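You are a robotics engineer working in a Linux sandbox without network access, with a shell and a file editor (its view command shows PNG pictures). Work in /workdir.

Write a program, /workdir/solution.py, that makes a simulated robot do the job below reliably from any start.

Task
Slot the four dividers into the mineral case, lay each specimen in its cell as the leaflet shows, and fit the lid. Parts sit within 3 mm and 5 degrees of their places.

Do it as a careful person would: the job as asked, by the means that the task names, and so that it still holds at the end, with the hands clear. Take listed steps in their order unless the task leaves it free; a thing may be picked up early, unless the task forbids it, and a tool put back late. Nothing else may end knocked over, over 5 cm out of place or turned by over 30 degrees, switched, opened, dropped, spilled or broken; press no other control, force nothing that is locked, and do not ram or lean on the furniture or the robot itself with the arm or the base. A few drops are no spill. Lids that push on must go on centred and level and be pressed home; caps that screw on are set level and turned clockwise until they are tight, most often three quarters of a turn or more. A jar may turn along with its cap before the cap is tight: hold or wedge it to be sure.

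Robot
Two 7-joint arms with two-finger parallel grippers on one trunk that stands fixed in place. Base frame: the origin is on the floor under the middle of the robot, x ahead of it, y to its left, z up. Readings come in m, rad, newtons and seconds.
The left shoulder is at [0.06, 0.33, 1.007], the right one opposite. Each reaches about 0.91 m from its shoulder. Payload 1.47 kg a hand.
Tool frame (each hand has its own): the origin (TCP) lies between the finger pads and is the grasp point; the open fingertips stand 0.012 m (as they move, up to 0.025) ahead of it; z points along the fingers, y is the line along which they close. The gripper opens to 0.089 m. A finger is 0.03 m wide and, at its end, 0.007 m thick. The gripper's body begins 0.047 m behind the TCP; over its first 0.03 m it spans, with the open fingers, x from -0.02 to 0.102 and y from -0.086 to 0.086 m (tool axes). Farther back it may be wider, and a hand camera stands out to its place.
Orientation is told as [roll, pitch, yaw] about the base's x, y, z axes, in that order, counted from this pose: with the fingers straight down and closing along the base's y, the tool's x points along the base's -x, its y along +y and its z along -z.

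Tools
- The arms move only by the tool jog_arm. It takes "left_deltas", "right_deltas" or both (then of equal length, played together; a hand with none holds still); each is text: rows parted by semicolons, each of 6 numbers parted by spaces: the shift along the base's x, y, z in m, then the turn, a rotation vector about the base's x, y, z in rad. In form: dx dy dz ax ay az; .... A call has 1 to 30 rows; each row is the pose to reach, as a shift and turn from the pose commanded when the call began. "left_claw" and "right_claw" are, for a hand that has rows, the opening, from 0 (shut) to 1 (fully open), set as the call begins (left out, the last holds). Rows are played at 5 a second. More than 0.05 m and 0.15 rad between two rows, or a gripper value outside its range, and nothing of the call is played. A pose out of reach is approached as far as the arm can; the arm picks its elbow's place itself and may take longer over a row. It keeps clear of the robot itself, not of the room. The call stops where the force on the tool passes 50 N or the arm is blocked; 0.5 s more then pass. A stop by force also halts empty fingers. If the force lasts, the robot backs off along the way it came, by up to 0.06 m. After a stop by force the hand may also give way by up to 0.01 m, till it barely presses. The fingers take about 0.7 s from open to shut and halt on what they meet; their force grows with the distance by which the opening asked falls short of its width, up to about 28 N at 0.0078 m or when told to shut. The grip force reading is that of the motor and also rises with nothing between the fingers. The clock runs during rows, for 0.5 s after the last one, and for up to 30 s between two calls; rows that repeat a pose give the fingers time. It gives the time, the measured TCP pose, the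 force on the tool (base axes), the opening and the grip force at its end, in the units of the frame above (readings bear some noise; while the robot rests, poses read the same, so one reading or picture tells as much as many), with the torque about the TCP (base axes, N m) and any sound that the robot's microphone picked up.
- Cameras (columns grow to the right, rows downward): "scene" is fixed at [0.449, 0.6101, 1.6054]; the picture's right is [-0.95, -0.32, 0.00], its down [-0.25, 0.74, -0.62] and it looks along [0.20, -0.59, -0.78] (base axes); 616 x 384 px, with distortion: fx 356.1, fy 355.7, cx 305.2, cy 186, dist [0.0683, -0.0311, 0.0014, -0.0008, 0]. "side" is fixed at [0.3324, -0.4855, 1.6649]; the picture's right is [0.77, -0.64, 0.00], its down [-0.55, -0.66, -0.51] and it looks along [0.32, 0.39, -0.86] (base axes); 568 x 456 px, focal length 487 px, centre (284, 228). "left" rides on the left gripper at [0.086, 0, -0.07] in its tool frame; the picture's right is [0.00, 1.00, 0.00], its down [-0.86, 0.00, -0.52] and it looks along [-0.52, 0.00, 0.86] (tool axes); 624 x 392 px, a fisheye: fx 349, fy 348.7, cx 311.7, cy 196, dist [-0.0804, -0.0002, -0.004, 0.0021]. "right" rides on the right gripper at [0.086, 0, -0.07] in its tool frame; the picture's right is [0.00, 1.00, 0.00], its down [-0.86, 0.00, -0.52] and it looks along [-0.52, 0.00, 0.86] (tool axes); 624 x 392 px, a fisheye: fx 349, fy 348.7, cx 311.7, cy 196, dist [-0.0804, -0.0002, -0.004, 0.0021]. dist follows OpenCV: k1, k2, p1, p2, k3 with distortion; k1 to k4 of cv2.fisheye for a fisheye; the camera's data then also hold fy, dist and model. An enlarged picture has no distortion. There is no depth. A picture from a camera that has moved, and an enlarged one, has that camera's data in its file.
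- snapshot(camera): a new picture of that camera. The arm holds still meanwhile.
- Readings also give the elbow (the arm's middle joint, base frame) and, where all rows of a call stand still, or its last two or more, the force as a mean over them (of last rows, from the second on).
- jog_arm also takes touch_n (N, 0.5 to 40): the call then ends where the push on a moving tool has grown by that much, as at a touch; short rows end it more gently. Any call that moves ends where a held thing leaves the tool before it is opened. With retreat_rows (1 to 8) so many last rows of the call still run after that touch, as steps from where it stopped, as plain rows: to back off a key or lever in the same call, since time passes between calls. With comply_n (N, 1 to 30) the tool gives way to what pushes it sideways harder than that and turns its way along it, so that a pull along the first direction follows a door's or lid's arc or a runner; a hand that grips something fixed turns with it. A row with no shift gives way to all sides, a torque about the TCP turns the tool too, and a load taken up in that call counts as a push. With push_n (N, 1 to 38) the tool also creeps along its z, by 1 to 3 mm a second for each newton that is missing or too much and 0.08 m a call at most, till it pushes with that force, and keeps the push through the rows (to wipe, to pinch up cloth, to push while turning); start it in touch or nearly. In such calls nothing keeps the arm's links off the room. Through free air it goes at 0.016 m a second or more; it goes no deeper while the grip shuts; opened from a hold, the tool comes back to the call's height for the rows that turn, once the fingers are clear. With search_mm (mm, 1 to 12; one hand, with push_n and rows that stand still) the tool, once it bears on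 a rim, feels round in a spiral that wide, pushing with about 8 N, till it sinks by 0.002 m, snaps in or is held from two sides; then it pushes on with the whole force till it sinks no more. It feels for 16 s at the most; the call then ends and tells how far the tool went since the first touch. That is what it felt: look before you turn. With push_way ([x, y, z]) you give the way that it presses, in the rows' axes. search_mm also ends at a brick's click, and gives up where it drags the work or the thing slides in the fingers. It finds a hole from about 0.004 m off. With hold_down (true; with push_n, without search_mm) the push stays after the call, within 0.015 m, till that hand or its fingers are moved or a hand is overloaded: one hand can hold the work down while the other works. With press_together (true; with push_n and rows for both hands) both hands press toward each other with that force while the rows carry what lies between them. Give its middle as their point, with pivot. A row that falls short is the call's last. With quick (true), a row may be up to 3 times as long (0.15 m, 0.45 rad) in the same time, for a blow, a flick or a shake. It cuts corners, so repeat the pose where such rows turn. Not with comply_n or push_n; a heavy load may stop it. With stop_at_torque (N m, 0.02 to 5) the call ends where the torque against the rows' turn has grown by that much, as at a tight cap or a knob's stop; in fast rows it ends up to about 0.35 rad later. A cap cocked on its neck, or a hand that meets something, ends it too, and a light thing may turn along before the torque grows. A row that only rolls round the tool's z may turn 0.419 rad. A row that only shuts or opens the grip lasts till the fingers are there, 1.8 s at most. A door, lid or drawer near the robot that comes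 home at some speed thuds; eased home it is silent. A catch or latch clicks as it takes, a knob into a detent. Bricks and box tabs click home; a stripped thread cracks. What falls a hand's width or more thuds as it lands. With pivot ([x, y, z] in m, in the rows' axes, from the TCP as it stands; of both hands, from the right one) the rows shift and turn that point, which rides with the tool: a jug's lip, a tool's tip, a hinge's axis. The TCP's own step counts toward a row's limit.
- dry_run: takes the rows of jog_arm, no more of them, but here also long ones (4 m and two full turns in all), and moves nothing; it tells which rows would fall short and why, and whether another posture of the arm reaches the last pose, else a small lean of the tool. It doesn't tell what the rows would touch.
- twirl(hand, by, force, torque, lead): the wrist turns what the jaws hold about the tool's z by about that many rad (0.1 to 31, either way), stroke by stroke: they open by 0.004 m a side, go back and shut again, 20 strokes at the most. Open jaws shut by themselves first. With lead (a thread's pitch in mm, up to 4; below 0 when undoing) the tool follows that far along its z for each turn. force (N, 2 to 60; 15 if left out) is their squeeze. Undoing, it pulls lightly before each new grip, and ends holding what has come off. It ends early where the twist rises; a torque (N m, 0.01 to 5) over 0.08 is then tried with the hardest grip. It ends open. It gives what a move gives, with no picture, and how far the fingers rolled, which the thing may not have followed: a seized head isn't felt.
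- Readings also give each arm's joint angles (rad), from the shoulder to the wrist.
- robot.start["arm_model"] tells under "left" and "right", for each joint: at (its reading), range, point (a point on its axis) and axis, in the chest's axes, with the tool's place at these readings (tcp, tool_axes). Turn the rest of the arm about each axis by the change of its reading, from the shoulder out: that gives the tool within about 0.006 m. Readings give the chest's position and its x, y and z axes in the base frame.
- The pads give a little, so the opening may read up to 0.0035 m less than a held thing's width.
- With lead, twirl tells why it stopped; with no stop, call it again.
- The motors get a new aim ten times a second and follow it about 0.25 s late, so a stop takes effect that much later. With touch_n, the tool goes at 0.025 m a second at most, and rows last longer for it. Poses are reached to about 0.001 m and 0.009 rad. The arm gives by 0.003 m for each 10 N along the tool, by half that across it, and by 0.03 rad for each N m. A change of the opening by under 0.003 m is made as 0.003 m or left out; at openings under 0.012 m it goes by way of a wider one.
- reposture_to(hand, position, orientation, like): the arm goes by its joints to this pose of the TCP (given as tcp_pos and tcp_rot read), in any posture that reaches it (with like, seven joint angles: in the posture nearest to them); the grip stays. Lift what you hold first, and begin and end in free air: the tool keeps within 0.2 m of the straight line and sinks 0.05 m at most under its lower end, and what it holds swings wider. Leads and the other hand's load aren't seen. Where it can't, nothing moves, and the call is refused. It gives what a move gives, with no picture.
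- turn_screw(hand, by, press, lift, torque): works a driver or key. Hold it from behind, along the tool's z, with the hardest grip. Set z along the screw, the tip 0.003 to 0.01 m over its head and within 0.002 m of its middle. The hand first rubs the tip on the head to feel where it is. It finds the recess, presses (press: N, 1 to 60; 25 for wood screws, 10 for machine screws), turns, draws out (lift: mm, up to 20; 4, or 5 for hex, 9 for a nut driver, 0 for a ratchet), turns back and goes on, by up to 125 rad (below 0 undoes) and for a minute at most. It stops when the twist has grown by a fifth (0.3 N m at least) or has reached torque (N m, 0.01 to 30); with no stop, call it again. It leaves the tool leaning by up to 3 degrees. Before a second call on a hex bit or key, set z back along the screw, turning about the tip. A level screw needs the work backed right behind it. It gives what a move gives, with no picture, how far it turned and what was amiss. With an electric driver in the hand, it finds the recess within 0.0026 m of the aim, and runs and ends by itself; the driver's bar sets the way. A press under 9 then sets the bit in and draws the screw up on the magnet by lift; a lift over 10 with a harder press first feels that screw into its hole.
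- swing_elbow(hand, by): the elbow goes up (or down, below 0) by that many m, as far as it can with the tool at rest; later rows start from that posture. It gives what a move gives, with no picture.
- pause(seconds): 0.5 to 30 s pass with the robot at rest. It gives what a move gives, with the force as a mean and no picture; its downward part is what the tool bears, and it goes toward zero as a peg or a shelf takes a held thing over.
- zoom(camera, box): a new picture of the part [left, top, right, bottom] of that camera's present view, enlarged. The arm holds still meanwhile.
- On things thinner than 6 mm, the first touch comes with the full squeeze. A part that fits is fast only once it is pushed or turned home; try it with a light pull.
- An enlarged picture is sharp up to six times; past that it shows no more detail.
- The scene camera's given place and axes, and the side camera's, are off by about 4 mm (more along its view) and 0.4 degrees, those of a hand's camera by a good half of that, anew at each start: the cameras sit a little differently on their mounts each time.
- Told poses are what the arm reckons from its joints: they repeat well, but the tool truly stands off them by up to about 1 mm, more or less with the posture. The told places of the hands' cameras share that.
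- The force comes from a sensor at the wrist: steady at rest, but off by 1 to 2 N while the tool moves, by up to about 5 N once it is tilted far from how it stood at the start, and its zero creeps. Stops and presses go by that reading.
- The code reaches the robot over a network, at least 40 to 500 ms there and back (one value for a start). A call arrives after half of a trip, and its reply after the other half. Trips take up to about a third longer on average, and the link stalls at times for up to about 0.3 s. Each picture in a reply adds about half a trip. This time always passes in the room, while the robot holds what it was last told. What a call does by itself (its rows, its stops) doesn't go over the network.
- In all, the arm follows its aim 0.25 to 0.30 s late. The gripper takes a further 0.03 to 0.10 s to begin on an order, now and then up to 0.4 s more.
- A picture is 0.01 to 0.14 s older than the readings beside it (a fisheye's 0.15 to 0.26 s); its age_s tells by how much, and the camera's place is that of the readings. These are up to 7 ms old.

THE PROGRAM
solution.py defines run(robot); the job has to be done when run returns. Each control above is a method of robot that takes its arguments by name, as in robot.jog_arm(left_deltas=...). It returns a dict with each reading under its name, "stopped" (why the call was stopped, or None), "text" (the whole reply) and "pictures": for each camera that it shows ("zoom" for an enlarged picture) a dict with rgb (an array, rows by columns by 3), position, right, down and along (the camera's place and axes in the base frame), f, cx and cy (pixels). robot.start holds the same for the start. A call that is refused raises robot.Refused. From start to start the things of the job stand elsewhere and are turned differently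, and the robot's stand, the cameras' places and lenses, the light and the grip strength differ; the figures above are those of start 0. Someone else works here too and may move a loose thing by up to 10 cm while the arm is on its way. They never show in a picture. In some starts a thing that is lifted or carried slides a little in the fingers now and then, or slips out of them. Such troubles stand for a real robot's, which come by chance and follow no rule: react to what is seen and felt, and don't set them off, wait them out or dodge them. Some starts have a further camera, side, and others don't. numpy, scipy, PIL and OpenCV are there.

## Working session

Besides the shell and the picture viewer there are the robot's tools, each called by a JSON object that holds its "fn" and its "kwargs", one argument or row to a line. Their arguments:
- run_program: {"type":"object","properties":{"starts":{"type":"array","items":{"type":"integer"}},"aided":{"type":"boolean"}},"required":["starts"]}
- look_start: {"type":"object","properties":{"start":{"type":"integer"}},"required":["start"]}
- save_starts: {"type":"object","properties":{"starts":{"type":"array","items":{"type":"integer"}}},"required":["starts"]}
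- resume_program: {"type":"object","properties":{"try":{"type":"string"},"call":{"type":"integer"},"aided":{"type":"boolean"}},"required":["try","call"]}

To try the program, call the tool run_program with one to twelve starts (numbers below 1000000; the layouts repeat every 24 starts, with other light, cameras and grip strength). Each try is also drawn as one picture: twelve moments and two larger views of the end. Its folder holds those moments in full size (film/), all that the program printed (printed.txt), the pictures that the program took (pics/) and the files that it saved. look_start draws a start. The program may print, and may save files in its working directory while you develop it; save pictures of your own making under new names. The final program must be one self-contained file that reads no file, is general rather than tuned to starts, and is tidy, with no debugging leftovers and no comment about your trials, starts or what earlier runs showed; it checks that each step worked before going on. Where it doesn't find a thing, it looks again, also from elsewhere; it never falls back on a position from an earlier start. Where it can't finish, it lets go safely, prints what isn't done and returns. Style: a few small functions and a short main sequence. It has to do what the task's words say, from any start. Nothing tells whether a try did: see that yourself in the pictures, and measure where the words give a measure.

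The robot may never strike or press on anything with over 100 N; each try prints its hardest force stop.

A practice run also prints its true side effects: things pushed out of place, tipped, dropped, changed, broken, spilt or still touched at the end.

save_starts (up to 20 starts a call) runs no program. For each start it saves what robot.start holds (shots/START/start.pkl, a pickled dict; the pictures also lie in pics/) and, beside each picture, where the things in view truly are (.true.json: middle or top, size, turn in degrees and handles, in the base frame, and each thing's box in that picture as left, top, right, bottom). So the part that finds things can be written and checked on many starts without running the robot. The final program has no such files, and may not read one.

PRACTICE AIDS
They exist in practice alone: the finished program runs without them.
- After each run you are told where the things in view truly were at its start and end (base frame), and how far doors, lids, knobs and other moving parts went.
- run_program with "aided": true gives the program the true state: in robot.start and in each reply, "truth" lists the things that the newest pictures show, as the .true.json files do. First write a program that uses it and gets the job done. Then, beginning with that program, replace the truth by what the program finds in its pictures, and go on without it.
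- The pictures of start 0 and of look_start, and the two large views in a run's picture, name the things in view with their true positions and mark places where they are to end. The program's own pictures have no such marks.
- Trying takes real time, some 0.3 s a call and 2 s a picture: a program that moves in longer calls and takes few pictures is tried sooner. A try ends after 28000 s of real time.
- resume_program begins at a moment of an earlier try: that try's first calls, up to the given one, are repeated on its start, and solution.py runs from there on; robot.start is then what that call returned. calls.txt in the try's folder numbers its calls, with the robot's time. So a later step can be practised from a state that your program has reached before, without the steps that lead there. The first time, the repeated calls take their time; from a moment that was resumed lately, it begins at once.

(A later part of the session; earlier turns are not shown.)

View /workdir/tmp/v1.png

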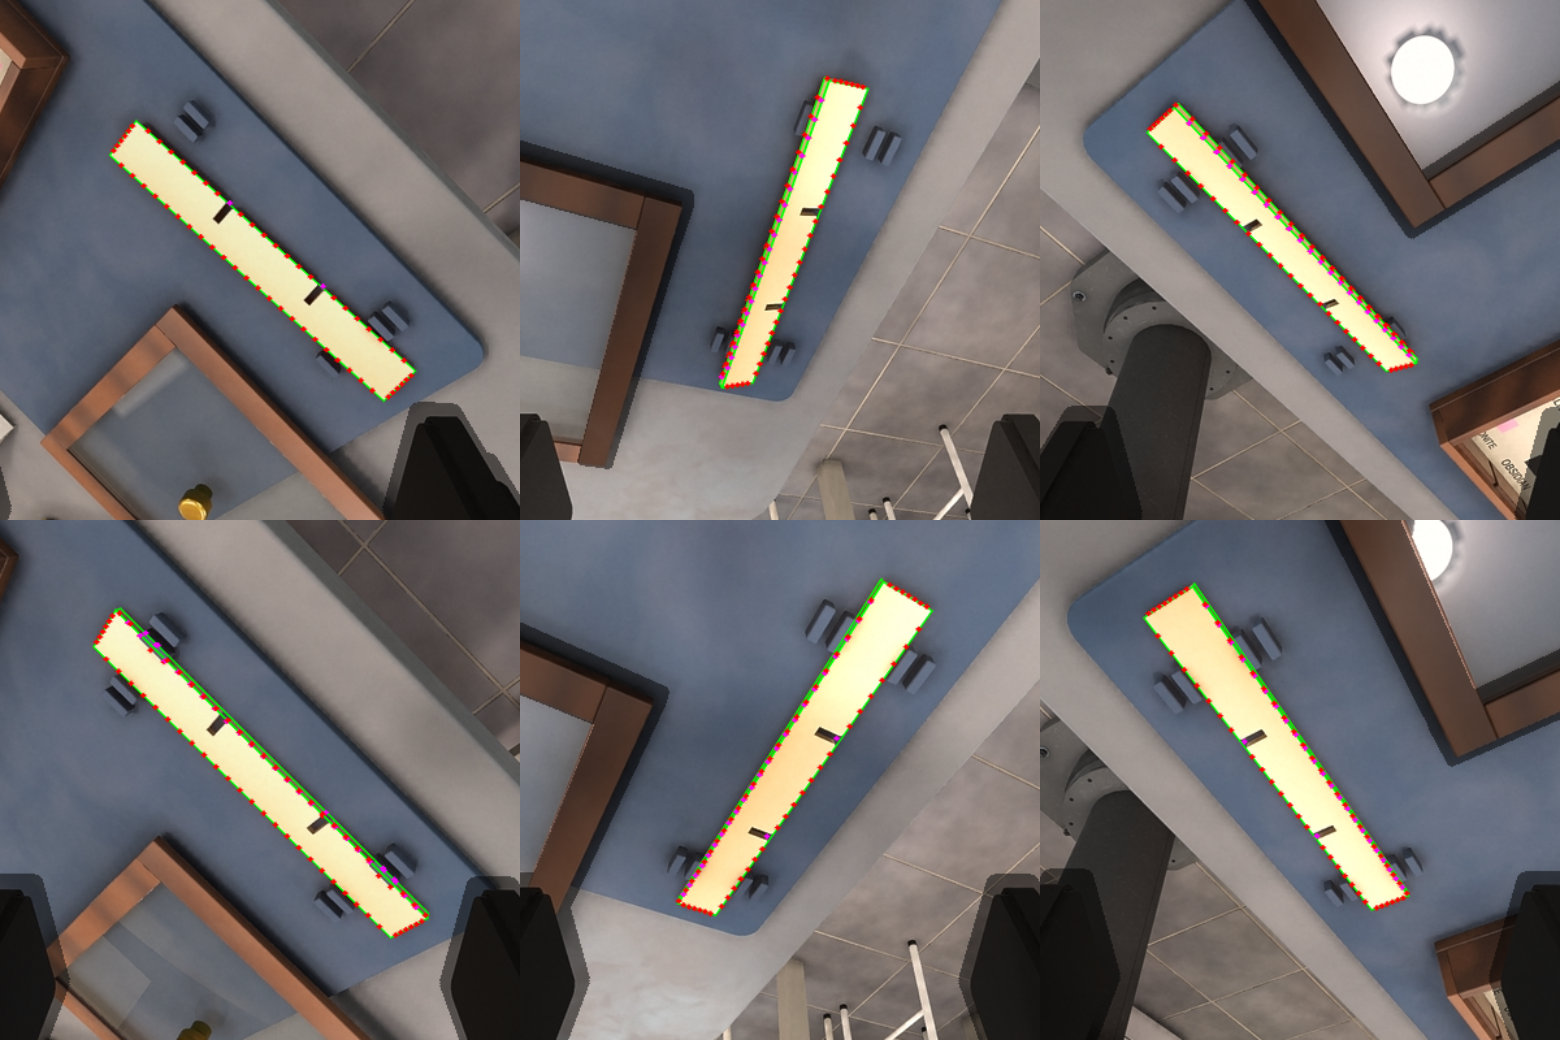

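```bash
cd /workdir && wc -l src/*.py && cat src/head.py src/consts.py src/geom.py src/view.py
```

```text
  190 src/arm.py
   17 src/consts.py
   98 src/geom.py
   16 src/head.py
  386 src/job.py
  285 src/kit.py
   41 src/stones.py
  202 src/view.py
 1235 total
"""Fit the dividers, the specimens and the lid into the mineral case.

Every part goes the same way: it is found and measured with the hand cameras, gripped, measured again
in the hand, lowered by touch and looked at in its place. Lengths are in m, poses are 4x4 matrices.
"""
from collections import namedtuple
from copy import copy
from itertools import product

import cv2
import numpy as np
from numpy.linalg import inv, norm
from scipy.ndimage import distance_transform_edt, uniform_filter1d
from scipy.optimize import least_squares
from scipy.spatial import ConvexHull
from scipy.spatial.transform import Rotation

UP = np.array([0, 0, 1.0])
DOWN = np.diag([1.0, -1, -1, 1])
OPEN = 0.089                  # the gripper's full opening
BOARD = 0.748                 # height of the craft board's top; the table is 8 mm lower
FLOOR, RIM = 0.0085, 0.039    # the case's floor and rim above the board
WARM = np.array([2, 0, -2.0])  # the step in log colour from the board or the table to wood
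BRIGHT, YELLOW = np.array([1.3, 1.3, 1.3]), np.array([1, 4, -5.0])
HOPELESS = 100                 # the cost of a move that can't be made
RANDOM = np.random.default_rng(0)

COLOURS = {
    "board": (87, 97, 115), "table": (157, 150, 149), "lining": (235, 224, 200), "frame": (150, 105, 85),
    "quartz": (240, 236, 232), "malachite": (85, 160, 108), "jasper": (205, 85, 68), "amethyst": (170, 115, 195),
    "sulphur": (238, 222, 90), "sodalite": (105, 120, 190), "calcite": (245, 190, 115), "obsidian": (60, 55, 52),
    "rhodonite": (242, 155, 176)}
PALE = ("lining", "quartz", "calcite", "sulphur")  # what the dividers and the case's lining can look like


# ---------------------------------------------------------------- geometry

def pose(at=(0, 0, 0), turn=(0, 0, 0)):
    """The pose with this position and rotation vector, or a stack of them."""
    at, turn = np.broadcast_arrays(np.array(at, float), np.array(turn, float))
    T = np.zeros(at.shape[:-1] + (4, 4))
    T[..., :3, :3], T[..., :3, 3], T[..., 3, 3] = Rotation.from_rotvec(turn.copy()).as_matrix(), at, 1
    return T


def turn_of(T):
    return Rotation.from_matrix(T[..., :3, :3]).as_rotvec()


def yaw_of(T):
    return np.arctan2(T[..., 1, 0] - T[..., 0, 1], T[..., 0, 0] + T[..., 1, 1])


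def put(T, points):
    return np.asarray(points, float) @ np.swapaxes(T[..., :3, :3], -1, -2) + (T[:, None, :3, 3] if T.ndim > 2 else T[:3, 3])


def nudge(T, shift=(0, 0, 0), turn=(0, 0, 0)):
    """T shifted, and turned about its own origin, along the base's axes."""
    return pose(T[..., :3, 3] + shift, turn) @ pose(-T[..., :3, 3]) @ T


def blend(A, B, share):
    """The pose, or the poses, that lie this share of the way from A to B."""
    return nudge(A, np.multiply.outer(share, (B - A)[:3, 3]), np.multiply.outer(share, turn_of(B @ inv(A))))


def apart(A, B):
    """The distance and the angle between two poses."""
    return norm(A[:3, 3] - B[:3, 3]), norm(turn_of(inv(A) @ B))


def wrap(angle):
    return (angle + np.pi) % (2 * np.pi) - np.pi


def box(size, middle=(0, 0, 0), step=np.inf):
    """The corners of a box, or a grid of points in it."""
    counts = np.maximum(np.ceil(np.divide(size, step)), 1).astype(int) + 1
    return np.array(list(product(*(np.linspace(-.5, .5, count) for count in counts)))) * size + middle


def frame(size, width, middle):
    """The four bars of a rectangular frame."""
    return [box(np.where(axis, width, size), middle + side * (np.array(size) - width) / 2 * axis)
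            for axis in np.eye(3)[:2] for side in (-1, 1)]


def faces(corners):
    """The planes of a convex body, as rows of outward normal and offset."""
    return np.unique(ConvexHull(corners).equations.round(5), axis=0)


def clearance(points, solids):
    """How far each set of points keeps from the solids and from all that is under them, up to 1 cm."""
    flat = np.float32(points.reshape(-1, 3).T)
    gaps, least, most = np.full(flat.shape[1], 0.01), flat.min(1, initial=9), flat.max(1, initial=-9)
    for corners in solids:
        low, high = np.float32(corners.min(0) - (0.01, 0.01, 9)), np.float32(corners.max(0) + 0.01)
        if (low < most).all() and (least < high).all():
            near = np.flatnonzero(((flat > low[:, None]) & (flat < high[:, None])).all(0))
            planes = faces(np.r_[corners, corners * [1, 1, 0]])
            gaps[near] = np.minimum(gaps[near], (planes[:, :3] @ flat[:, near] + planes[:, 3:]).max(0))
    return gaps.reshape(points.shape[:-1]).min(-1)


def search(cost, size, count=2500):
    """The point of a unit cube, of so many dimensions, with about the least cost."""
    tries = RANDOM.random((count, size))
    for _ in range(7):
        best = tries[np.argsort(cost(tries))[:20]]
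        steps = RANDOM.normal(size=(240, size)) * 10 ** RANDOM.uniform(-2.7, -0.7, (240, size))
        tries = np.r_[best, np.clip(np.repeat(best, 12, 0) + steps, 0, 1)]
    return best[:1]


def between(shares, *ranges):
    """The columns of shares from 0 to 1, each stretched to its range."""
    return [low + (high - low) * share for share, (low, high) in zip(shares.T, ranges)]


def tool_pose(at, heading, lean=(0, 0)):
    """A hand pointing down: its camera's side faces the heading, its fingers lean along x and y."""
    return pose(at, np.dot(lean, [(0, -1, 0), (1, 0, 0)])) @ pose(turn=np.multiply.outer(heading, UP)) @ DOWN


def attitude(T):
    """The heading and the lean of a tool pose."""
    x, y, z = np.moveaxis(T[..., :3, 2], -1, 0)
    ratio = 1 / np.sinc(np.arctan2(np.hypot(x, y), -z) / np.pi)
    return np.stack([yaw_of(T @ DOWN), x * ratio, y * ratio], -1)


# ---------------------------------------------------------------- pictures

def camera_pose(picture):
    axes = Rotation.from_matrix(np.c_[picture["right"], picture["down"], picture["along"]])
    return pose(picture["position"], axes.as_rotvec())


def shade(colour):
    """Colours as two hue terms and a brightness, each in units of how much it varies with the light."""
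    red, green, blue = np.moveaxis(np.log(np.add(colour, 12.0)), -1, 0)
    return np.stack([(red - green) / 0.1, (blue - green) / 0.1, (red + green + blue) / 0.8], -1)


def likeness(colour):
    """For each of the known colours, how likely it is that a pixel shows it."""
    miss = ((shade(colour)[..., None, :] - shade(list(COLOURS.values()))) ** 2).sum(-1)
    chance = (1 + miss / 4) ** -4
    return dict(zip(COLOURS, np.moveaxis(chance / chance.sum(-1, keepdims=True), -1, 0)))


def sample(image, pixels, beyond=0):
    """An image's values at a 2-d array of pixels."""
    return cv2.remap(image, np.float32(pixels), None, cv2.INTER_LINEAR, borderValue=beyond)


class View:
    """An undistorted picture with the pose of its camera and the fingers that stand in it."""

    def __init__(self, picture, mount, hand):
        self.camera, self.hand = camera_pose(picture) @ mount, hand
        self.f, self.centre = picture["f"], np.array([picture["cx"], picture["cy"]]) - 0.5
        self.rgb = cv2.GaussianBlur(picture["rgb"].astype(np.float32), (0, 0), 0.8)
        self.free = np.ones(self.rgb.shape[:2], np.uint8)

    def pixels(self, points):
        seen = (points - self.camera[:3, 3]) @ self.camera[:3, :3]
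        return seen[..., :2] / np.maximum(seen[..., 2:], 1e-3) * self.f + self.centre

    def scale(self, point):
        """Pixels per metre at a point."""
        return self.f / norm(point - self.camera[:3, 3])

    def past(self, solids, points=None):
        """This view without the fingers and these solids, or just those that may hide these points."""
        view = copy(self)
        view.free = self.free.copy()
        for corners in self.hand + solids:
            planes = faces(corners)
            if points is None or (np.vstack([points, self.camera[:3, 3]]) @ planes[:, :3].T + planes[:, 3]).min(0).max() < -0.003:
                hull = cv2.convexHull(self.pixels(corners).clip(-2e4, 2e4).astype(np.int32))
                cv2.fillConvexPoly(view.free, hull, 0)
                cv2.polylines(view.free, [hull], True, 0, int(0.003 * self.scale(corners.mean(0))) + 1)
        return view

    def colours(self, pixels):
        """The colours at a 2-d array of pixels, and which of them can be seen."""
        return sample(self.rgb, pixels), sample(self.free, pixels) > 0

    def line_gaps(self, point):
        """For each pixel, how far it is from a long straight edge, at the scale of things near a point."""
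        blank, scale = np.ones_like(self.free), self.scale(point)
        for channel in (0, 2):
            lines = cv2.createLineSegmentDetector(quant=1.0).detect(np.uint8(80 * np.log(self.rgb[..., channel] + 12) - 195))[0]
            cv2.polylines(blank, [np.int32(16 * ends) for ends in lines.reshape(-1, 2, 2) if norm(ends[0] - ends[1]) > 0.02 * scale], False, 0, shift=4)
        return cv2.distanceTransform(blank, cv2.DIST_L2, 3) / scale

    def tangents(self, pixels, normals):
        """The planes through the camera that touch an outline at these pixels: normals and offsets."""
        across = np.c_[normals, -((pixels - self.centre) * normals).sum(1) / self.f] @ self.camera[:3, :3].T
        across /= norm(across, axis=1, keepdims=True)
        return np.c_[across, across @ self.camera[:3, 3]]


def creases(corners, eye):
    """Both ends of the sharp edges that a convex body shows to the eye within its outline."""
    hull = ConvexHull(corners)
    front, normals, beside = hull.equations @ np.r_[eye, 1] > 0, hull.equations[:, :3], hull.neighbors
    sharp = (normals[:, None] * normals[beside]).sum(2) < 0.93
    face, corner = np.nonzero(sharp & front[:, None] & front[beside] & (beside > np.arange(len(front))[:, None]))
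    return corners[hull.simplices[face[:, None], (corner[:, None] + (1, 2)) % 3]]


def outline(view, T, corners, creased):
    """Points along a convex body's outline in the picture, and its creases if asked: with pixels and normals."""
    ring = corners[cv2.convexHull(np.float32(view.pixels(put(T, corners))), returnPoints=False)[:, 0]]
    lines = np.stack([ring, np.roll(ring, -1, 0)], 1)
    if creased:
        lines = np.r_[lines, creases(corners, put(inv(T), view.camera[:3, 3]))]
    sides = np.diff(view.pixels(put(T, lines)), axis=1)[:, 0]
    lengths = norm(sides, axis=1)
    counts = np.clip(1.5 * np.sqrt(lengths) - 2, 0, 40).astype(int)
    side = np.repeat(np.arange(len(lines)), counts)
    share = np.concatenate([(np.arange(n) + 1) / (n + 1) for n in counts])[:, None]
    points = lines[side, 0] * (1 - share) + lines[side, 1] * share
    return points, view.pixels(put(T, points)), sides[side, ::-1] * [1, -1] / lengths[side, None]


def edges(view, T, corners, tint, reach):
    """Search across a body's outline for where its tint ends; without a tint, for any edge, at its creases too.

    Gives the outline's points, the pixels found for them, the normals and how clear each edge is (below 0: hidden).
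    """
    points, pixels, normals = outline(view, T, corners, tint is None)
    if not len(points):
        return points, pixels, normals, np.zeros(0)
    n, rows = int(np.clip(reach * view.scale(put(T, corners).mean(0)), 2, 60)) + 5, np.arange(len(points))
    colour, seen = view.colours(pixels[:, None] + np.arange(-n, n + 1)[:, None] * normals[:, None])
    level = uniform_filter1d(np.log(colour + 12), 3, axis=1)
    change = level[:, :-8] - level[:, 8:]
    drop = np.clip(3 * norm(change, axis=2) if tint is None else change @ tint, 0, 1) * seen[:, :-8] * seen[:, 8:]
    steep = norm(colour[:, 3:-5] - colour[:, 5:-3], axis=2)
    at = (np.sqrt(steep) * drop)[:, 1:-1].argmax(1) + 1
    for _ in range(2):
        at = np.clip(at + np.argmax([steep[rows, at + i] for i in (-1, 0, 1)], 0) - 1, 1, 2 * n - 9)
    before, peak, after = (steep[rows, at + i] for i in (-1, 0, 1))
    fine = np.clip((after - before) / np.maximum(2 * (2 * peak - before - after), 1e-6), -1, 1)
    found = pixels + (at + fine + 4 - n)[:, None] * normals
    return points, found, normals, np.where(seen[:, n - 5:n + 6].all(1), drop[rows, at], -1)


def fit(views, T, marks, slack, reaches):
    """Move the pose T until the outlines of its marks, (corners, tint), lie on edges in the views.

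    slack is how far T may be off, as shifts along and turns about its own axes; the cameras of all but
    the last view may be a little off too. Gives the pose and the share of outline that is borne out.
    """
    start, slack = T, np.r_[slack, np.full(3 * len(views) - 3, 0.0005), 0, 0, 0]
    step, shifts = 0 * slack, np.zeros((len(views), 3))
    for reach in reaches:
        rows = []
        for index, view in enumerate(views):
            for corners, tint in marks(T, view.camera[:3, 3]) if callable(marks) else marks:
                points, found, normals, clear = edges(view, nudge(T, shifts[index]), corners, tint, reach)
                rows.append(np.c_[points, view.tangents(found, normals), clear, np.full(len(clear), index)])
        rows = np.vstack(rows)
        points, across, (offset, clear, index) = rows[:, :3], rows[:, 3:6], rows[:, 6:].T
        if (clear > 0).sum() < 12:
            return start, 0.0
        own = (np.eye(len(views))[index.astype(int), :, None] * across[:, None]).reshape(len(points), -1)
        for _ in range(4):
            miss = (put(T, points) * across).sum(1) + own @ shifts.ravel() - offset
            slope = np.c_[across @ start[:3, :3], np.cross(points, across @ T[:3, :3]), own] * slack
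            weight = (clear > 0.3) * clear / (1 + (miss / (reach / 4)) ** 2) ** 2 / (reach / 2) ** 2
            step -= np.linalg.solve(slope.T * weight @ slope + np.eye(len(step)), slope.T @ (weight * miss) + step)
            shift, turn, *shifts = (step * slack).reshape(-1, 3)
            T, shifts = start @ pose(shift, turn), np.array(shifts)
    return T, np.mean((abs(miss) < reach / 2) & (clear > 0.3)) / max(np.mean(clear >= 0), 0.4)


def ring(size, width, weight):
    """A stencil of four strips along the inside of a rectangle's sides."""
    return [(np.ptp(bar, axis=0)[:2], bar.mean(0)[:2], weight / 4) for bar in frame((*size, 0), width, 0)]


def match(chart, stencil, yaw, step):
    """Slide a turned stencil of weighted rectangles, (size, middle, weight), over a chart."""
    half = int(max(norm(np.abs(middle) + np.divide(size, 2)) for size, middle, _ in stencil) / step) + 1
    cells, kernel = np.dstack(np.mgrid[-half:half + 1, -half:half + 1]) * step @ pose(turn=yaw * UP)[:2, :2], 0
    for size, middle, weight in stencil:
        mask = np.clip((np.divide(size, 2) - abs(cells - middle)) / step + 0.5, 0, 1).prod(-1)
        kernel = kernel + weight * mask / mask.sum()
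    return cv2.filter2D(np.float32(chart), -1, kernel, borderType=cv2.BORDER_REPLICATE)


class Chart:
    """Several views laid together as one map of the table's colours, seen from straight above."""
    step = 0.002
    cells = np.stack(np.meshgrid(np.arange(0.44, 0.94, step), np.arange(-0.72, 0.66, step), [BOARD + 0.018],
                                 indexing="ij"), -1)[:, :, 0]

    def __init__(self, views):
        self.maps, total = dict.fromkeys(COLOURS, 0), 0
        for view in views:
            colour, seen = view.past([]).colours(view.pixels(self.cells))
            shown = colour[seen & (self.cells[..., 0] < 0.84)]
            board = np.median(shown[np.argsort(shown[:, 0] - shown[:, 2])[:len(shown) // 8]], axis=0)
            colour = colour * np.clip(COLOURS["board"] / board, 0.7, 1.4)
            weight = seen / norm(self.cells - view.camera[:3, 3], axis=2) ** 16
            self.maps = {name: self.maps[name] + weight * like for name, like in likeness(colour).items()}
            total = total + weight
        nearest = tuple(distance_transform_edt(total == 0, return_indices=True)[1])
        self.maps = {name: like[nearest] / total[nearest] for name, like in self.maps.items()}

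    def under(self, solids):
        """Which cells lie under or close beside these solids."""
        mask = np.zeros(self.cells.shape[:2], np.uint8)
        for corners in solids:
            cv2.fillConvexPoly(mask, cv2.convexHull(np.int32((corners - self.cells[0, 0])[:, 1::-1] / self.step)), 1)
        return cv2.dilate(mask, np.ones((7, 7)))

    def find(self, part, chance):
        """The pose at which all of a part's stencils match best, weighed by each cell's chance, or None."""
        chart = sum(self.maps[name] for name in part.colours)
        scores = chance * np.array([np.min([match(chart, stencil, yaw, self.step) for stencil in part.stencils], 0)
                                    for yaw in part.yaws])
        turn, row, column = np.unravel_index(scores.argmax(), scores.shape)
        self.score = scores.max()
        if scores.max() > 0.05:
            return pose([*self.cells[row, column, :2], BOARD + part.height], part.yaws[turn] * UP)
        return None
```

```bash
cd /workdir && cat src/kit.py
```

```text
# ---------------------------------------------------------------- the parts

Grips = namedtuple("Grips", "take hold width cost")  # tool poses on a part: as it is taken and once it is held


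def pinch(heading, pitch, tips, width):
    """Tool poses, turned and pitched about the closing line, with the middle of the fingertips at these points."""
    return pose(tips, np.outer(heading, UP)) @ pose(turn=np.outer(-pitch, (0, 1, 0))) @ DOWN @ pose(-tip(width) * UP)


class Part:
    """A rigid thing: its convex solids, what shows of it, its places in the case and where it was last seen."""
    yaws = np.radians(np.arange(-90, 90, 3))
    distance, zenith, span = 0.26, 0.45, 0.34  # how it is looked at
    slack = (0.01, 0.01, 0.01, 0.05, 0.05, 0.05)
    reaches = (0.012, 0.006, 0.003, 0.0015, 0.001)
    proof = 0.55                              # the share of its outline that has to be seen
    leeway = np.zeros(6)                      # how far beside its place it may be set
    play = np.ones(3)                         # the axes along which it can lie beside its place
    easy = 20                                 # the cost of a move up to which no better one is sought
    pose = None

    def bodies(self):
        return [] if self.pose is None else [put(self.pose, corners) for corners in self.solids]

    def screens(self):
        """The solids that hide what is behind them."""
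        return self.bodies()

    def guesses(self, views):
        return [self.pose]

    def rightings(self, tilt):
        """The angles by which it may be turned back toward upright in one move."""
        return [tilt] if tilt < 0.9 else [min(tilt, 1.4), 0.9, 0.5]

    def best(self, views, guesses, slack, marks=None):
        """The pose that explains the views best, and how well; the first guess is the likeliest."""
        fits = [fit(views, T, marks or self.marks, slack, self.reaches) for T in guesses]
        return fits[np.argmax([support + 0.05 * (index == 0) for index, (_, support) in enumerate(fits)])]

    def measure(self, views, guesses=None):
        return self.best(views, guesses or self.guesses(views), self.slack)

    def refine(self, views, slack):
        """The pose within this slack of the last one that explains the views, and how well."""
        return fit(views, self.pose, self.marks, slack, self.reaches[1:])


class Board(Part):
    """The craft board, with the table, the leaflet behind it and the bench on its right."""
    name, colours, height = "board", ["board"], 0.0
    stencils = [ring((0.32, 0.78), 0.012, 1) + ring((0.344, 0.804), 0.012, -1)]
    yaws = np.radians(np.arange(-30, 31, 2))
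    slack = (0.02, 0.02, 0.001, 0.001, 0.001, 0.05)
    marks = [(box((0.32, 0.78, 0.008), (0, 0, -0.004)), -3 * WARM)]
    solids = [marks[0][0], box((2, 2, 0.01), (0, 0, -0.013)), box((0.8, 0.4, 0.18), (0.28, -0.78, 0.08)),
              np.r_[box((0.2, 1.1, 0), (0.29, 0, 0)), box((0.05, 0.5, 0), (0.37, 0, 0.28))]]
    area = box((0.39, 1.1, 0.01), (-0.01, 0, 0))

    def screens(self):
        return []


class Case(Part):
    name, colours, height = "case", PALE, 0.0
    cells = list(product((0.06, 0, -0.06), (-0.068, 0, 0.068)))
    stencils = [ring((0.176, 0.2), 0.03, 1) + ring((0.206, 0.23), 0.015, -1)]
    slack = (0.01, 0.01, 0.008, 0.02, 0.02, 0.05)
    solids = frame((0.198, 0.222, RIM), 0.011, (0, 0, RIM / 2)) + [box((0.198, 0.222, FLOOR), (0, 0, FLOOR / 2))]

    def __init__(self):
        self.marks = [(box((0.198, 0.222, RIM), (0, 0, RIM / 2)), WARM)]
        for name, cell in list(zip(SPECIMENS, self.cells))[1:]:
            step = np.log(np.add(COLOURS[name], 12) / np.add(COLOURS["lining"], 12))
            self.marks.append((box((0.0141, 0.0238, 0), (*cell, 0.009)), 1.5 * step / (step @ step)))

    def screens(self):
        return self.bodies()[:-1]

    def guesses(self, views):
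        return [self.pose @ pose(turn=turn * UP) for turn in (0, np.pi)]


class Divider(Part):
    colours, height = PALE, 0.012
    slack = (0.01, 0.01, 0.01, 0.3, 0.1, 0.05)
    slide = (0.01, 0.0002, 0.01, 0.002, 0.1, 0.001)  # how it may shift in the fingers
    zenith, release, elbowroom, play = 0.65, 0.012, 0.01, (0, 1, 1)
    lead, press = 0.022, 6.0                 # the depth of its guides and the force to seat it

    def __init__(self, name, length, middle, yaw):
        self.name, self.length = name, length
        self.places = pose((*middle, FLOOR + self.height), (yaw * UP, (yaw + np.pi) * UP))
        self.solids = [box((length, 0.004, 0.024))]
        self.marks = [(self.solids[0], None)]
        self.notches = [(side * 0.034, 0, 0.007) if length > 0.2 else (side * 0.03, 0, -0.007) for side in (-1, 1)]
        thirds = [[((length / 3, width), (along, across), weight) for width, across, weight in
                   ((0.006, 0, 0.8), (0.024, 0, 0.3), (0.004, -0.02, -0.55), (0.004, 0.02, -0.55))]
                  for along in (-length / 3, 0, length / 3)]
        ends = [[((length, 0.006), (0, 0), 0.5), ((0.01, 0.006), (side * (length / 2 - 0.006), 0), 0.5),
                 ((0.01, 0.006), (side * (length / 2 + 0.008), 0), -0.5)] for side in (-1, 1)]
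        self.stencils = thirds + ends

    def shading(self, T, eye):
        """The long faces that show to an eye: the upper one is brighter than all round it, a side is yellower."""
        size, sight = np.ptp(self.solids[0], axis=0), put(inv(T), eye)[1:] / norm(eye - T[:3, 3])
        for normal, width in zip(np.eye(3)[1:] * np.sign(sight)[:, None], abs(sight) * (0.024, 0.004)):
            if width > 0.001:
                yield box(size * (normal == 0), normal * size / 2), BRIGHT if T[2, :3] @ normal > 0.7 else YELLOW

    def guesses(self, views):
        """The last pose, and poses near it, standing or fallen, that are pale and lie along lines in the views."""
        rails, core = box((self.length, 0.004, 0.024), step=(0.018, 1, 1)), box((self.length, 0, 0.016), step=(0.03, 1, 1))
        gaps = [np.where(view.free, 1 - np.exp(-view.line_gaps(self.pose[:3, 3]) / 0.003), 0.5) for view in views]
        pale = [sum(map(likeness(view.rgb[::3, ::3]).get, PALE)) for view in views]
        level = pose([*self.pose[:2, 3], BOARD], np.arctan2(self.pose[1, 0], self.pose[0, 0]) * UP)

        def poses(shares, scope):
            *at, yaw, pitch, roll = between(shares, *np.outer((1, 1, 0, 7, 3, 0), (-scope, scope))
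                                            + [(0, 0), (0, 0), (-0.006, 0.055), (0, 0), (0, 0), (-2, 2)])
            return level @ pose(np.transpose(at), Rotation.from_euler("ZYX", np.c_[yaw, pitch, roll]).as_rotvec())

        def cost(T):
            return sum(np.average(sample(gap, view.pixels(put(T, rails)), 0.5), 1,
                                  (put(inv(T), view.camera[None, :3, 3]) * rails > 0)[..., 1:].any(2))
                       - sample(like, view.pixels(put(T, core)) / 3, 0.5).mean(1) / 2
                       for view, gap, like in zip(views, gaps, pale))
        return [self.pose] + [poses(search(lambda shares: cost(poses(shares, scope)), 6), scope)[0]
                              for scope in np.linspace(0.015, 0.085, 8)]

    def notching(self, view, T):
        """How much its colour is broken where it has its notches in this pose."""
        facing = (0, 0.002 * np.sign(put(inv(T), view.camera[:3, 3])[1]), 0)
        colour, seen = view.colours(view.pixels(put(T, [box((0.02, 0, 0), notch, 0.001) + facing for notch in self.notches])))
        level = np.log(colour + 12)
        return (norm(level - np.median(level, 1, keepdims=True), axis=2) * seen).max(1).min()

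    def measure(self, views, guesses=None):
        return self.best(views, guesses or self.guesses(views), self.slack, self.shading)

    def best(self, views, guesses, slack, marks=None):
        """The best pose, turned over if the notches show on the other edge."""
        T, support = super().best(views, guesses, slack, marks)
        both = T @ pose(turn=[(0, 0, 0), (np.pi, 0, 0)])
        return max(both, key=lambda T: np.mean([self.notching(view, T) for view in views]) + 0.1 * T[2, 2]), support

    def rightings(self, tilt):
        """One that has fallen stays so, and one that stands on its head is toppled."""
        return [tilt if tilt < 1 else tilt - np.pi / 2 if tilt < 2.15 else 0.5]

    def grips(self, start, shares):
        if abs(start[2, 2]) < 0.55:
            return self.edge_grips(pose(turn=(-np.sign(start[2, 1]) * np.pi / 2, 0, 0)), shares)
        return self.face_grips(pose(turn=(np.pi * (start[2, 2] < 0), 0, 0)), shares)

    def face_grips(self, upright, shares):
        """Pinches on its faces. A leaning hand tips the divider, which its holder allows by 0.12 rad."""
        side, pitch, lean, along, height = between(shares, (0, 1), (-0.25, 0.6), (-0.4, 0.4), (-0.012, 0.012), (-0.009, 0.004))
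        height += 0.015 * abs(np.sin(pitch))
        holds = pinch(np.pi * side.round(), pitch, np.c_[along, 0 * along, height], 0.004)
        middle = height / 2 + 0.006
        pivot = np.outer(middle - (middle + 0.012) * 0.12 / np.maximum(abs(lean), 0.12), UP)
        takes = pose(pivot, np.outer(lean, (1, 0, 0))) @ pose(-pivot) @ holds
        costs = 12 * abs(lean) + 30 * abs(along) + 100 * abs(height + 0.006 - 0.02 * abs(lean)) + abs(pitch - 0.25)
        return Grips(upright @ takes, upright @ holds, 0.004 + 0 * pitch, costs + 1e3 * (height > 0.006))

    def edge_grips(self, flat, shares):
        """Pinches across its edges as it lies flat, far enough from its middle to leave that free."""
        side, pitch, lean, along = between(shares, (0, 1), (-0.4, 0.4), (-0.09, 0.09), (-0.025, 0.025))
        height = -0.002 + 0.015 * abs(np.sin(pitch)) + 0.012 * abs(lean)
        holds = flat @ pinch(np.pi * side.round(), pitch, np.c_[along + 0.052 * np.sign(along), 0 * along, height], 0.024)
        takes = flat @ pose(turn=np.outer(lean, (1, 0, 0))) @ inv(flat) @ holds
        return Grips(takes, holds, 0.024 + 0 * pitch, 40 * abs(lean) + 30 * abs(along) + 20 * abs(pitch))

    def holders(self):
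        """The blocks on the board between which it stands at first."""
        return [put(self.pose, box((0.024, 0.022, 0.008), (side * (self.length / 2 - 0.028), 0, -0.008)))
                for side in (-1, 1)]


class Lid(Part):
    name, colours, height = "lid", ["frame"], 0.013
    places = pose((0, 0, RIM + 0.008), (0 * UP, np.pi * UP))
    stencils = [ring((0.198, 0.222), 0.02, 1) + ring((0.158, 0.182), 0.01, -0.5) + ring((0.218, 0.242), 0.01, -0.5)]
    slack = (0.01, 0.01, 0.01, 0.1, 0.1, 0.05)
    slide = (0.003, 0.003, 0.003, 0.05, 0.05, 0.05)
    release, elbowroom = 0.012, 0.0
    lead, press = 0.003, 15.0
    solids = [box((0.198, 0.222, 0.013), (0, 0, -0.0065)), box((0.02, 0.02, 0.02), (0, 0, 0.01))]
    marks = [(box((0.198, 0.222, 0.008), (0, 0, -0.004)), WARM), (box((0.1594, 0.1834, 0)), -WARM)]

    def screens(self):
        bars = frame((0.198, 0.222, 0.013), 0.02, (0, 0, -0.0065))
        return [] if self.pose is None else [put(self.pose, corners) for corners in bars + self.solids[1:]]

    def guesses(self, views):
        return [nudge(self.pose, rise * UP, turn * UP) for rise in (0, 0.035) for turn in (0, np.pi / 2)]

    def grips(self, start, shares):
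        """Pinches on its knob."""
        heading, pitch = between(shares, (-np.pi, np.pi), (-0.2, 0.6))
        ahead = 0.007 * np.tan(pitch)
        tips = np.c_[ahead * np.cos(heading), ahead * np.sin(heading), 0.002 + 0.015 * abs(np.sin(pitch))]
        holds = pinch(heading, pitch, tips, 0.02)
        return Grips(holds, holds, 0.02 + 0 * pitch, abs(pitch))


class Specimen(Part):
    height, yaws = 0.0105, [0.0]
    distance, span = 0.19, 0.1
    stencils = [[((0.026, 0.026), (0, 0), 1.5), ((0.056, 0.056), (0, 0), -1.5)]]
    slack = (0.004, 0.004, 0.004, 0.15, 0.15, 0.2)
    reaches, proof = (0.003, 0.002, 0.001, 0.0007, 0.0005), 0.48
    slide = (0.003, 0.003, 0.003, 0.15, 0.15, 0.15)
    release, elbowroom = 0.0025, 0.04
    lead, easy, leeway = -1, 4, (0.0015, 0.0015, 0, 0.05, 0.05, 0.03)
    turns = np.r_[Rotation.from_rotvec(np.outer(np.arange(0, 6.28, 0.05), UP)).as_matrix(),
                  Rotation.random(30000, random_state=1).as_matrix()]

    def __init__(self, name, cell):
        self.name, self.colours = name, [name]
        self.places = pose([(cell[0] + 0.003, cell[1], FLOOR + self.height)])
        self.solids = [np.array([corner.split(",") for corner in SPECIMENS[name].split()], float) / 1e4]
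        self.marks = [(self.solids[0], None)]
        ends = np.unique(np.sort(ConvexHull(self.solids[0]).simplices[:, [0, 1, 1, 2, 2, 0]].reshape(-1, 2)), axis=0)
        self.ridges = np.r_[self.solids[0], np.vstack(np.array([(1, 3), (2, 2), (3, 1)]) / 4 @ self.solids[0][ends])]

    def screens(self):
        return []

    def middle(self, views):
        """The point near its last place about which all views show most of its colour."""
        shifts, scores = box((0.08, 0.08, 0.03), step=0.002)[None], []
        for view in views:
            like = cv2.GaussianBlur(likeness(view.rgb[::4, ::4])[self.name], (0, 0), 0.0018 * view.scale(self.pose[:3, 3]))
            scores.append(sample(like, view.pixels(self.pose[:3, 3] + shifts) / 4))
        return self.pose[:3, 3] + shifts[0, np.argmax(np.mean(np.sqrt(scores), 0) - 2 * norm(shifts, axis=2))]

    def silhouette(self, view, middle):
        """The planes that touch the specimen's outline about its middle, where that is not hidden."""
        grid = np.dstack(np.meshgrid(np.arange(-90, 91), np.arange(-90, 91))) * 0.0003
        pixels = view.pixels(middle) + grid * view.scale(middle)
        colour, seen = view.colours(pixels)
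        radius, level = norm(grid, axis=2), np.log(colour + 12)
        labels = np.uint8(np.select([radius < 0.005, ~seen, radius < 0.014, radius < 0.025], [1, 0, 3, 2]))
        grey = level.mean(2, keepdims=True)
        cv2.grabCut(np.uint8(np.clip(128 + 45 * (grey - 4.5) + 170 * (level - grey), 0, 255)), labels, None,
                    np.zeros((1, 65)), np.zeros((1, 65)), 3, cv2.GC_INIT_WITH_MASK)
        inside = cv2.morphologyEx(labels & 1, cv2.MORPH_OPEN, cv2.getStructuringElement(cv2.MORPH_ELLIPSE, (7, 7)))
        blobs = cv2.connectedComponents(inside)[1]
        blob, normals = blobs == blobs[90, 90], pose(turn=np.outer(np.arange(0, 6.28, 0.2), UP))[:, :2, 0]
        outmost = (pixels[blob] @ normals.T).argmax(0)
        shown = cv2.erode(np.uint8(seen), np.ones((7, 7)))[blob][outmost] > 0
        return view.tangents(pixels[blob][outmost], normals)[shown]

    def guesses(self, views):
        """The last pose, and the turns of the specimen that best fill its silhouettes."""
        middle = self.middle(views)
        planes = np.vstack([self.silhouette(view, middle) for view in views])
        across, offset = planes[:, :3], planes[:, 3] - planes[:, :3] @ middle
        gaps = offset - np.vstack([(across @ turns @ self.solids[0].T).max(2) for turns in np.array_split(self.turns, 20)])
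        shifts, squares = np.zeros((len(gaps), 3)), (across[:, :, None] * across[:, None]).reshape(-1, 9)
        for spread in (0.003, 0.0015, 0.001, 0.0005):
            weights = 1 / (1 + ((gaps - shifts @ across.T) / spread) ** 2)
            shifts = np.linalg.solve((weights @ squares).reshape(-1, 3, 3) + 0.02 * np.eye(3), (weights * gaps @ across)[..., None])[..., 0]
        best = np.r_[np.argsort(-weights[:126].sum(1))[:2], np.argsort(-weights.sum(1))[:15]]
        return [self.pose, *pose(middle + shifts[best], Rotation.from_matrix(self.turns[best]).as_rotvec())]

    def grips(self, start, shares):
        """Grips from all sides, best where the pads meet it well behind their tips, at places opposite each other."""
        heading, pitch, roll, aside, depth = between(shares, (-3.3, 3.3), (-0.6, 1.05), (-0.45, 0.45), (-0.009, 0.009), (0, 0.014))
        turns = pose(turn=turn_of(inv(start))) @ pinch(heading, pitch, (0, 0, 0), 0) @ pose(turn=np.outer(roll, (1, 0, 0)))
        points = self.ridges @ turns[:, :3, :3]
        across, padded = points[..., 1], points[..., 2] < depth[:, None] - 0.004
        weights = [(padded * np.exp(side * across / 0.0003))[..., None] for side in (-1, 1)]
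        near, far = [(weight * points).sum(1) / weight.sum(1) for weight in weights]
        width, turns[:, :3, 3] = np.ptp(across, axis=1), 0
        holds = turns @ pose(np.c_[(near + far)[:, 0] / 2 + aside, across.max(1) - width / 2, depth - tip(width)])
        lowest = put(holds, np.concatenate(fingers(width), 1))[..., 2].min(1) + self.height
        missed = width - np.ptp(padded * across, axis=1)
        costs = (norm((far - near)[:, ::2], axis=1) / 0.008) ** 2 + (missed / 0.0007) ** 2 + 40 * abs(aside)
        return Grips(holds, holds, width, costs + 800 * np.maximum(0.002 - lowest, 0) * (start[2, 2] > 0.7))
```

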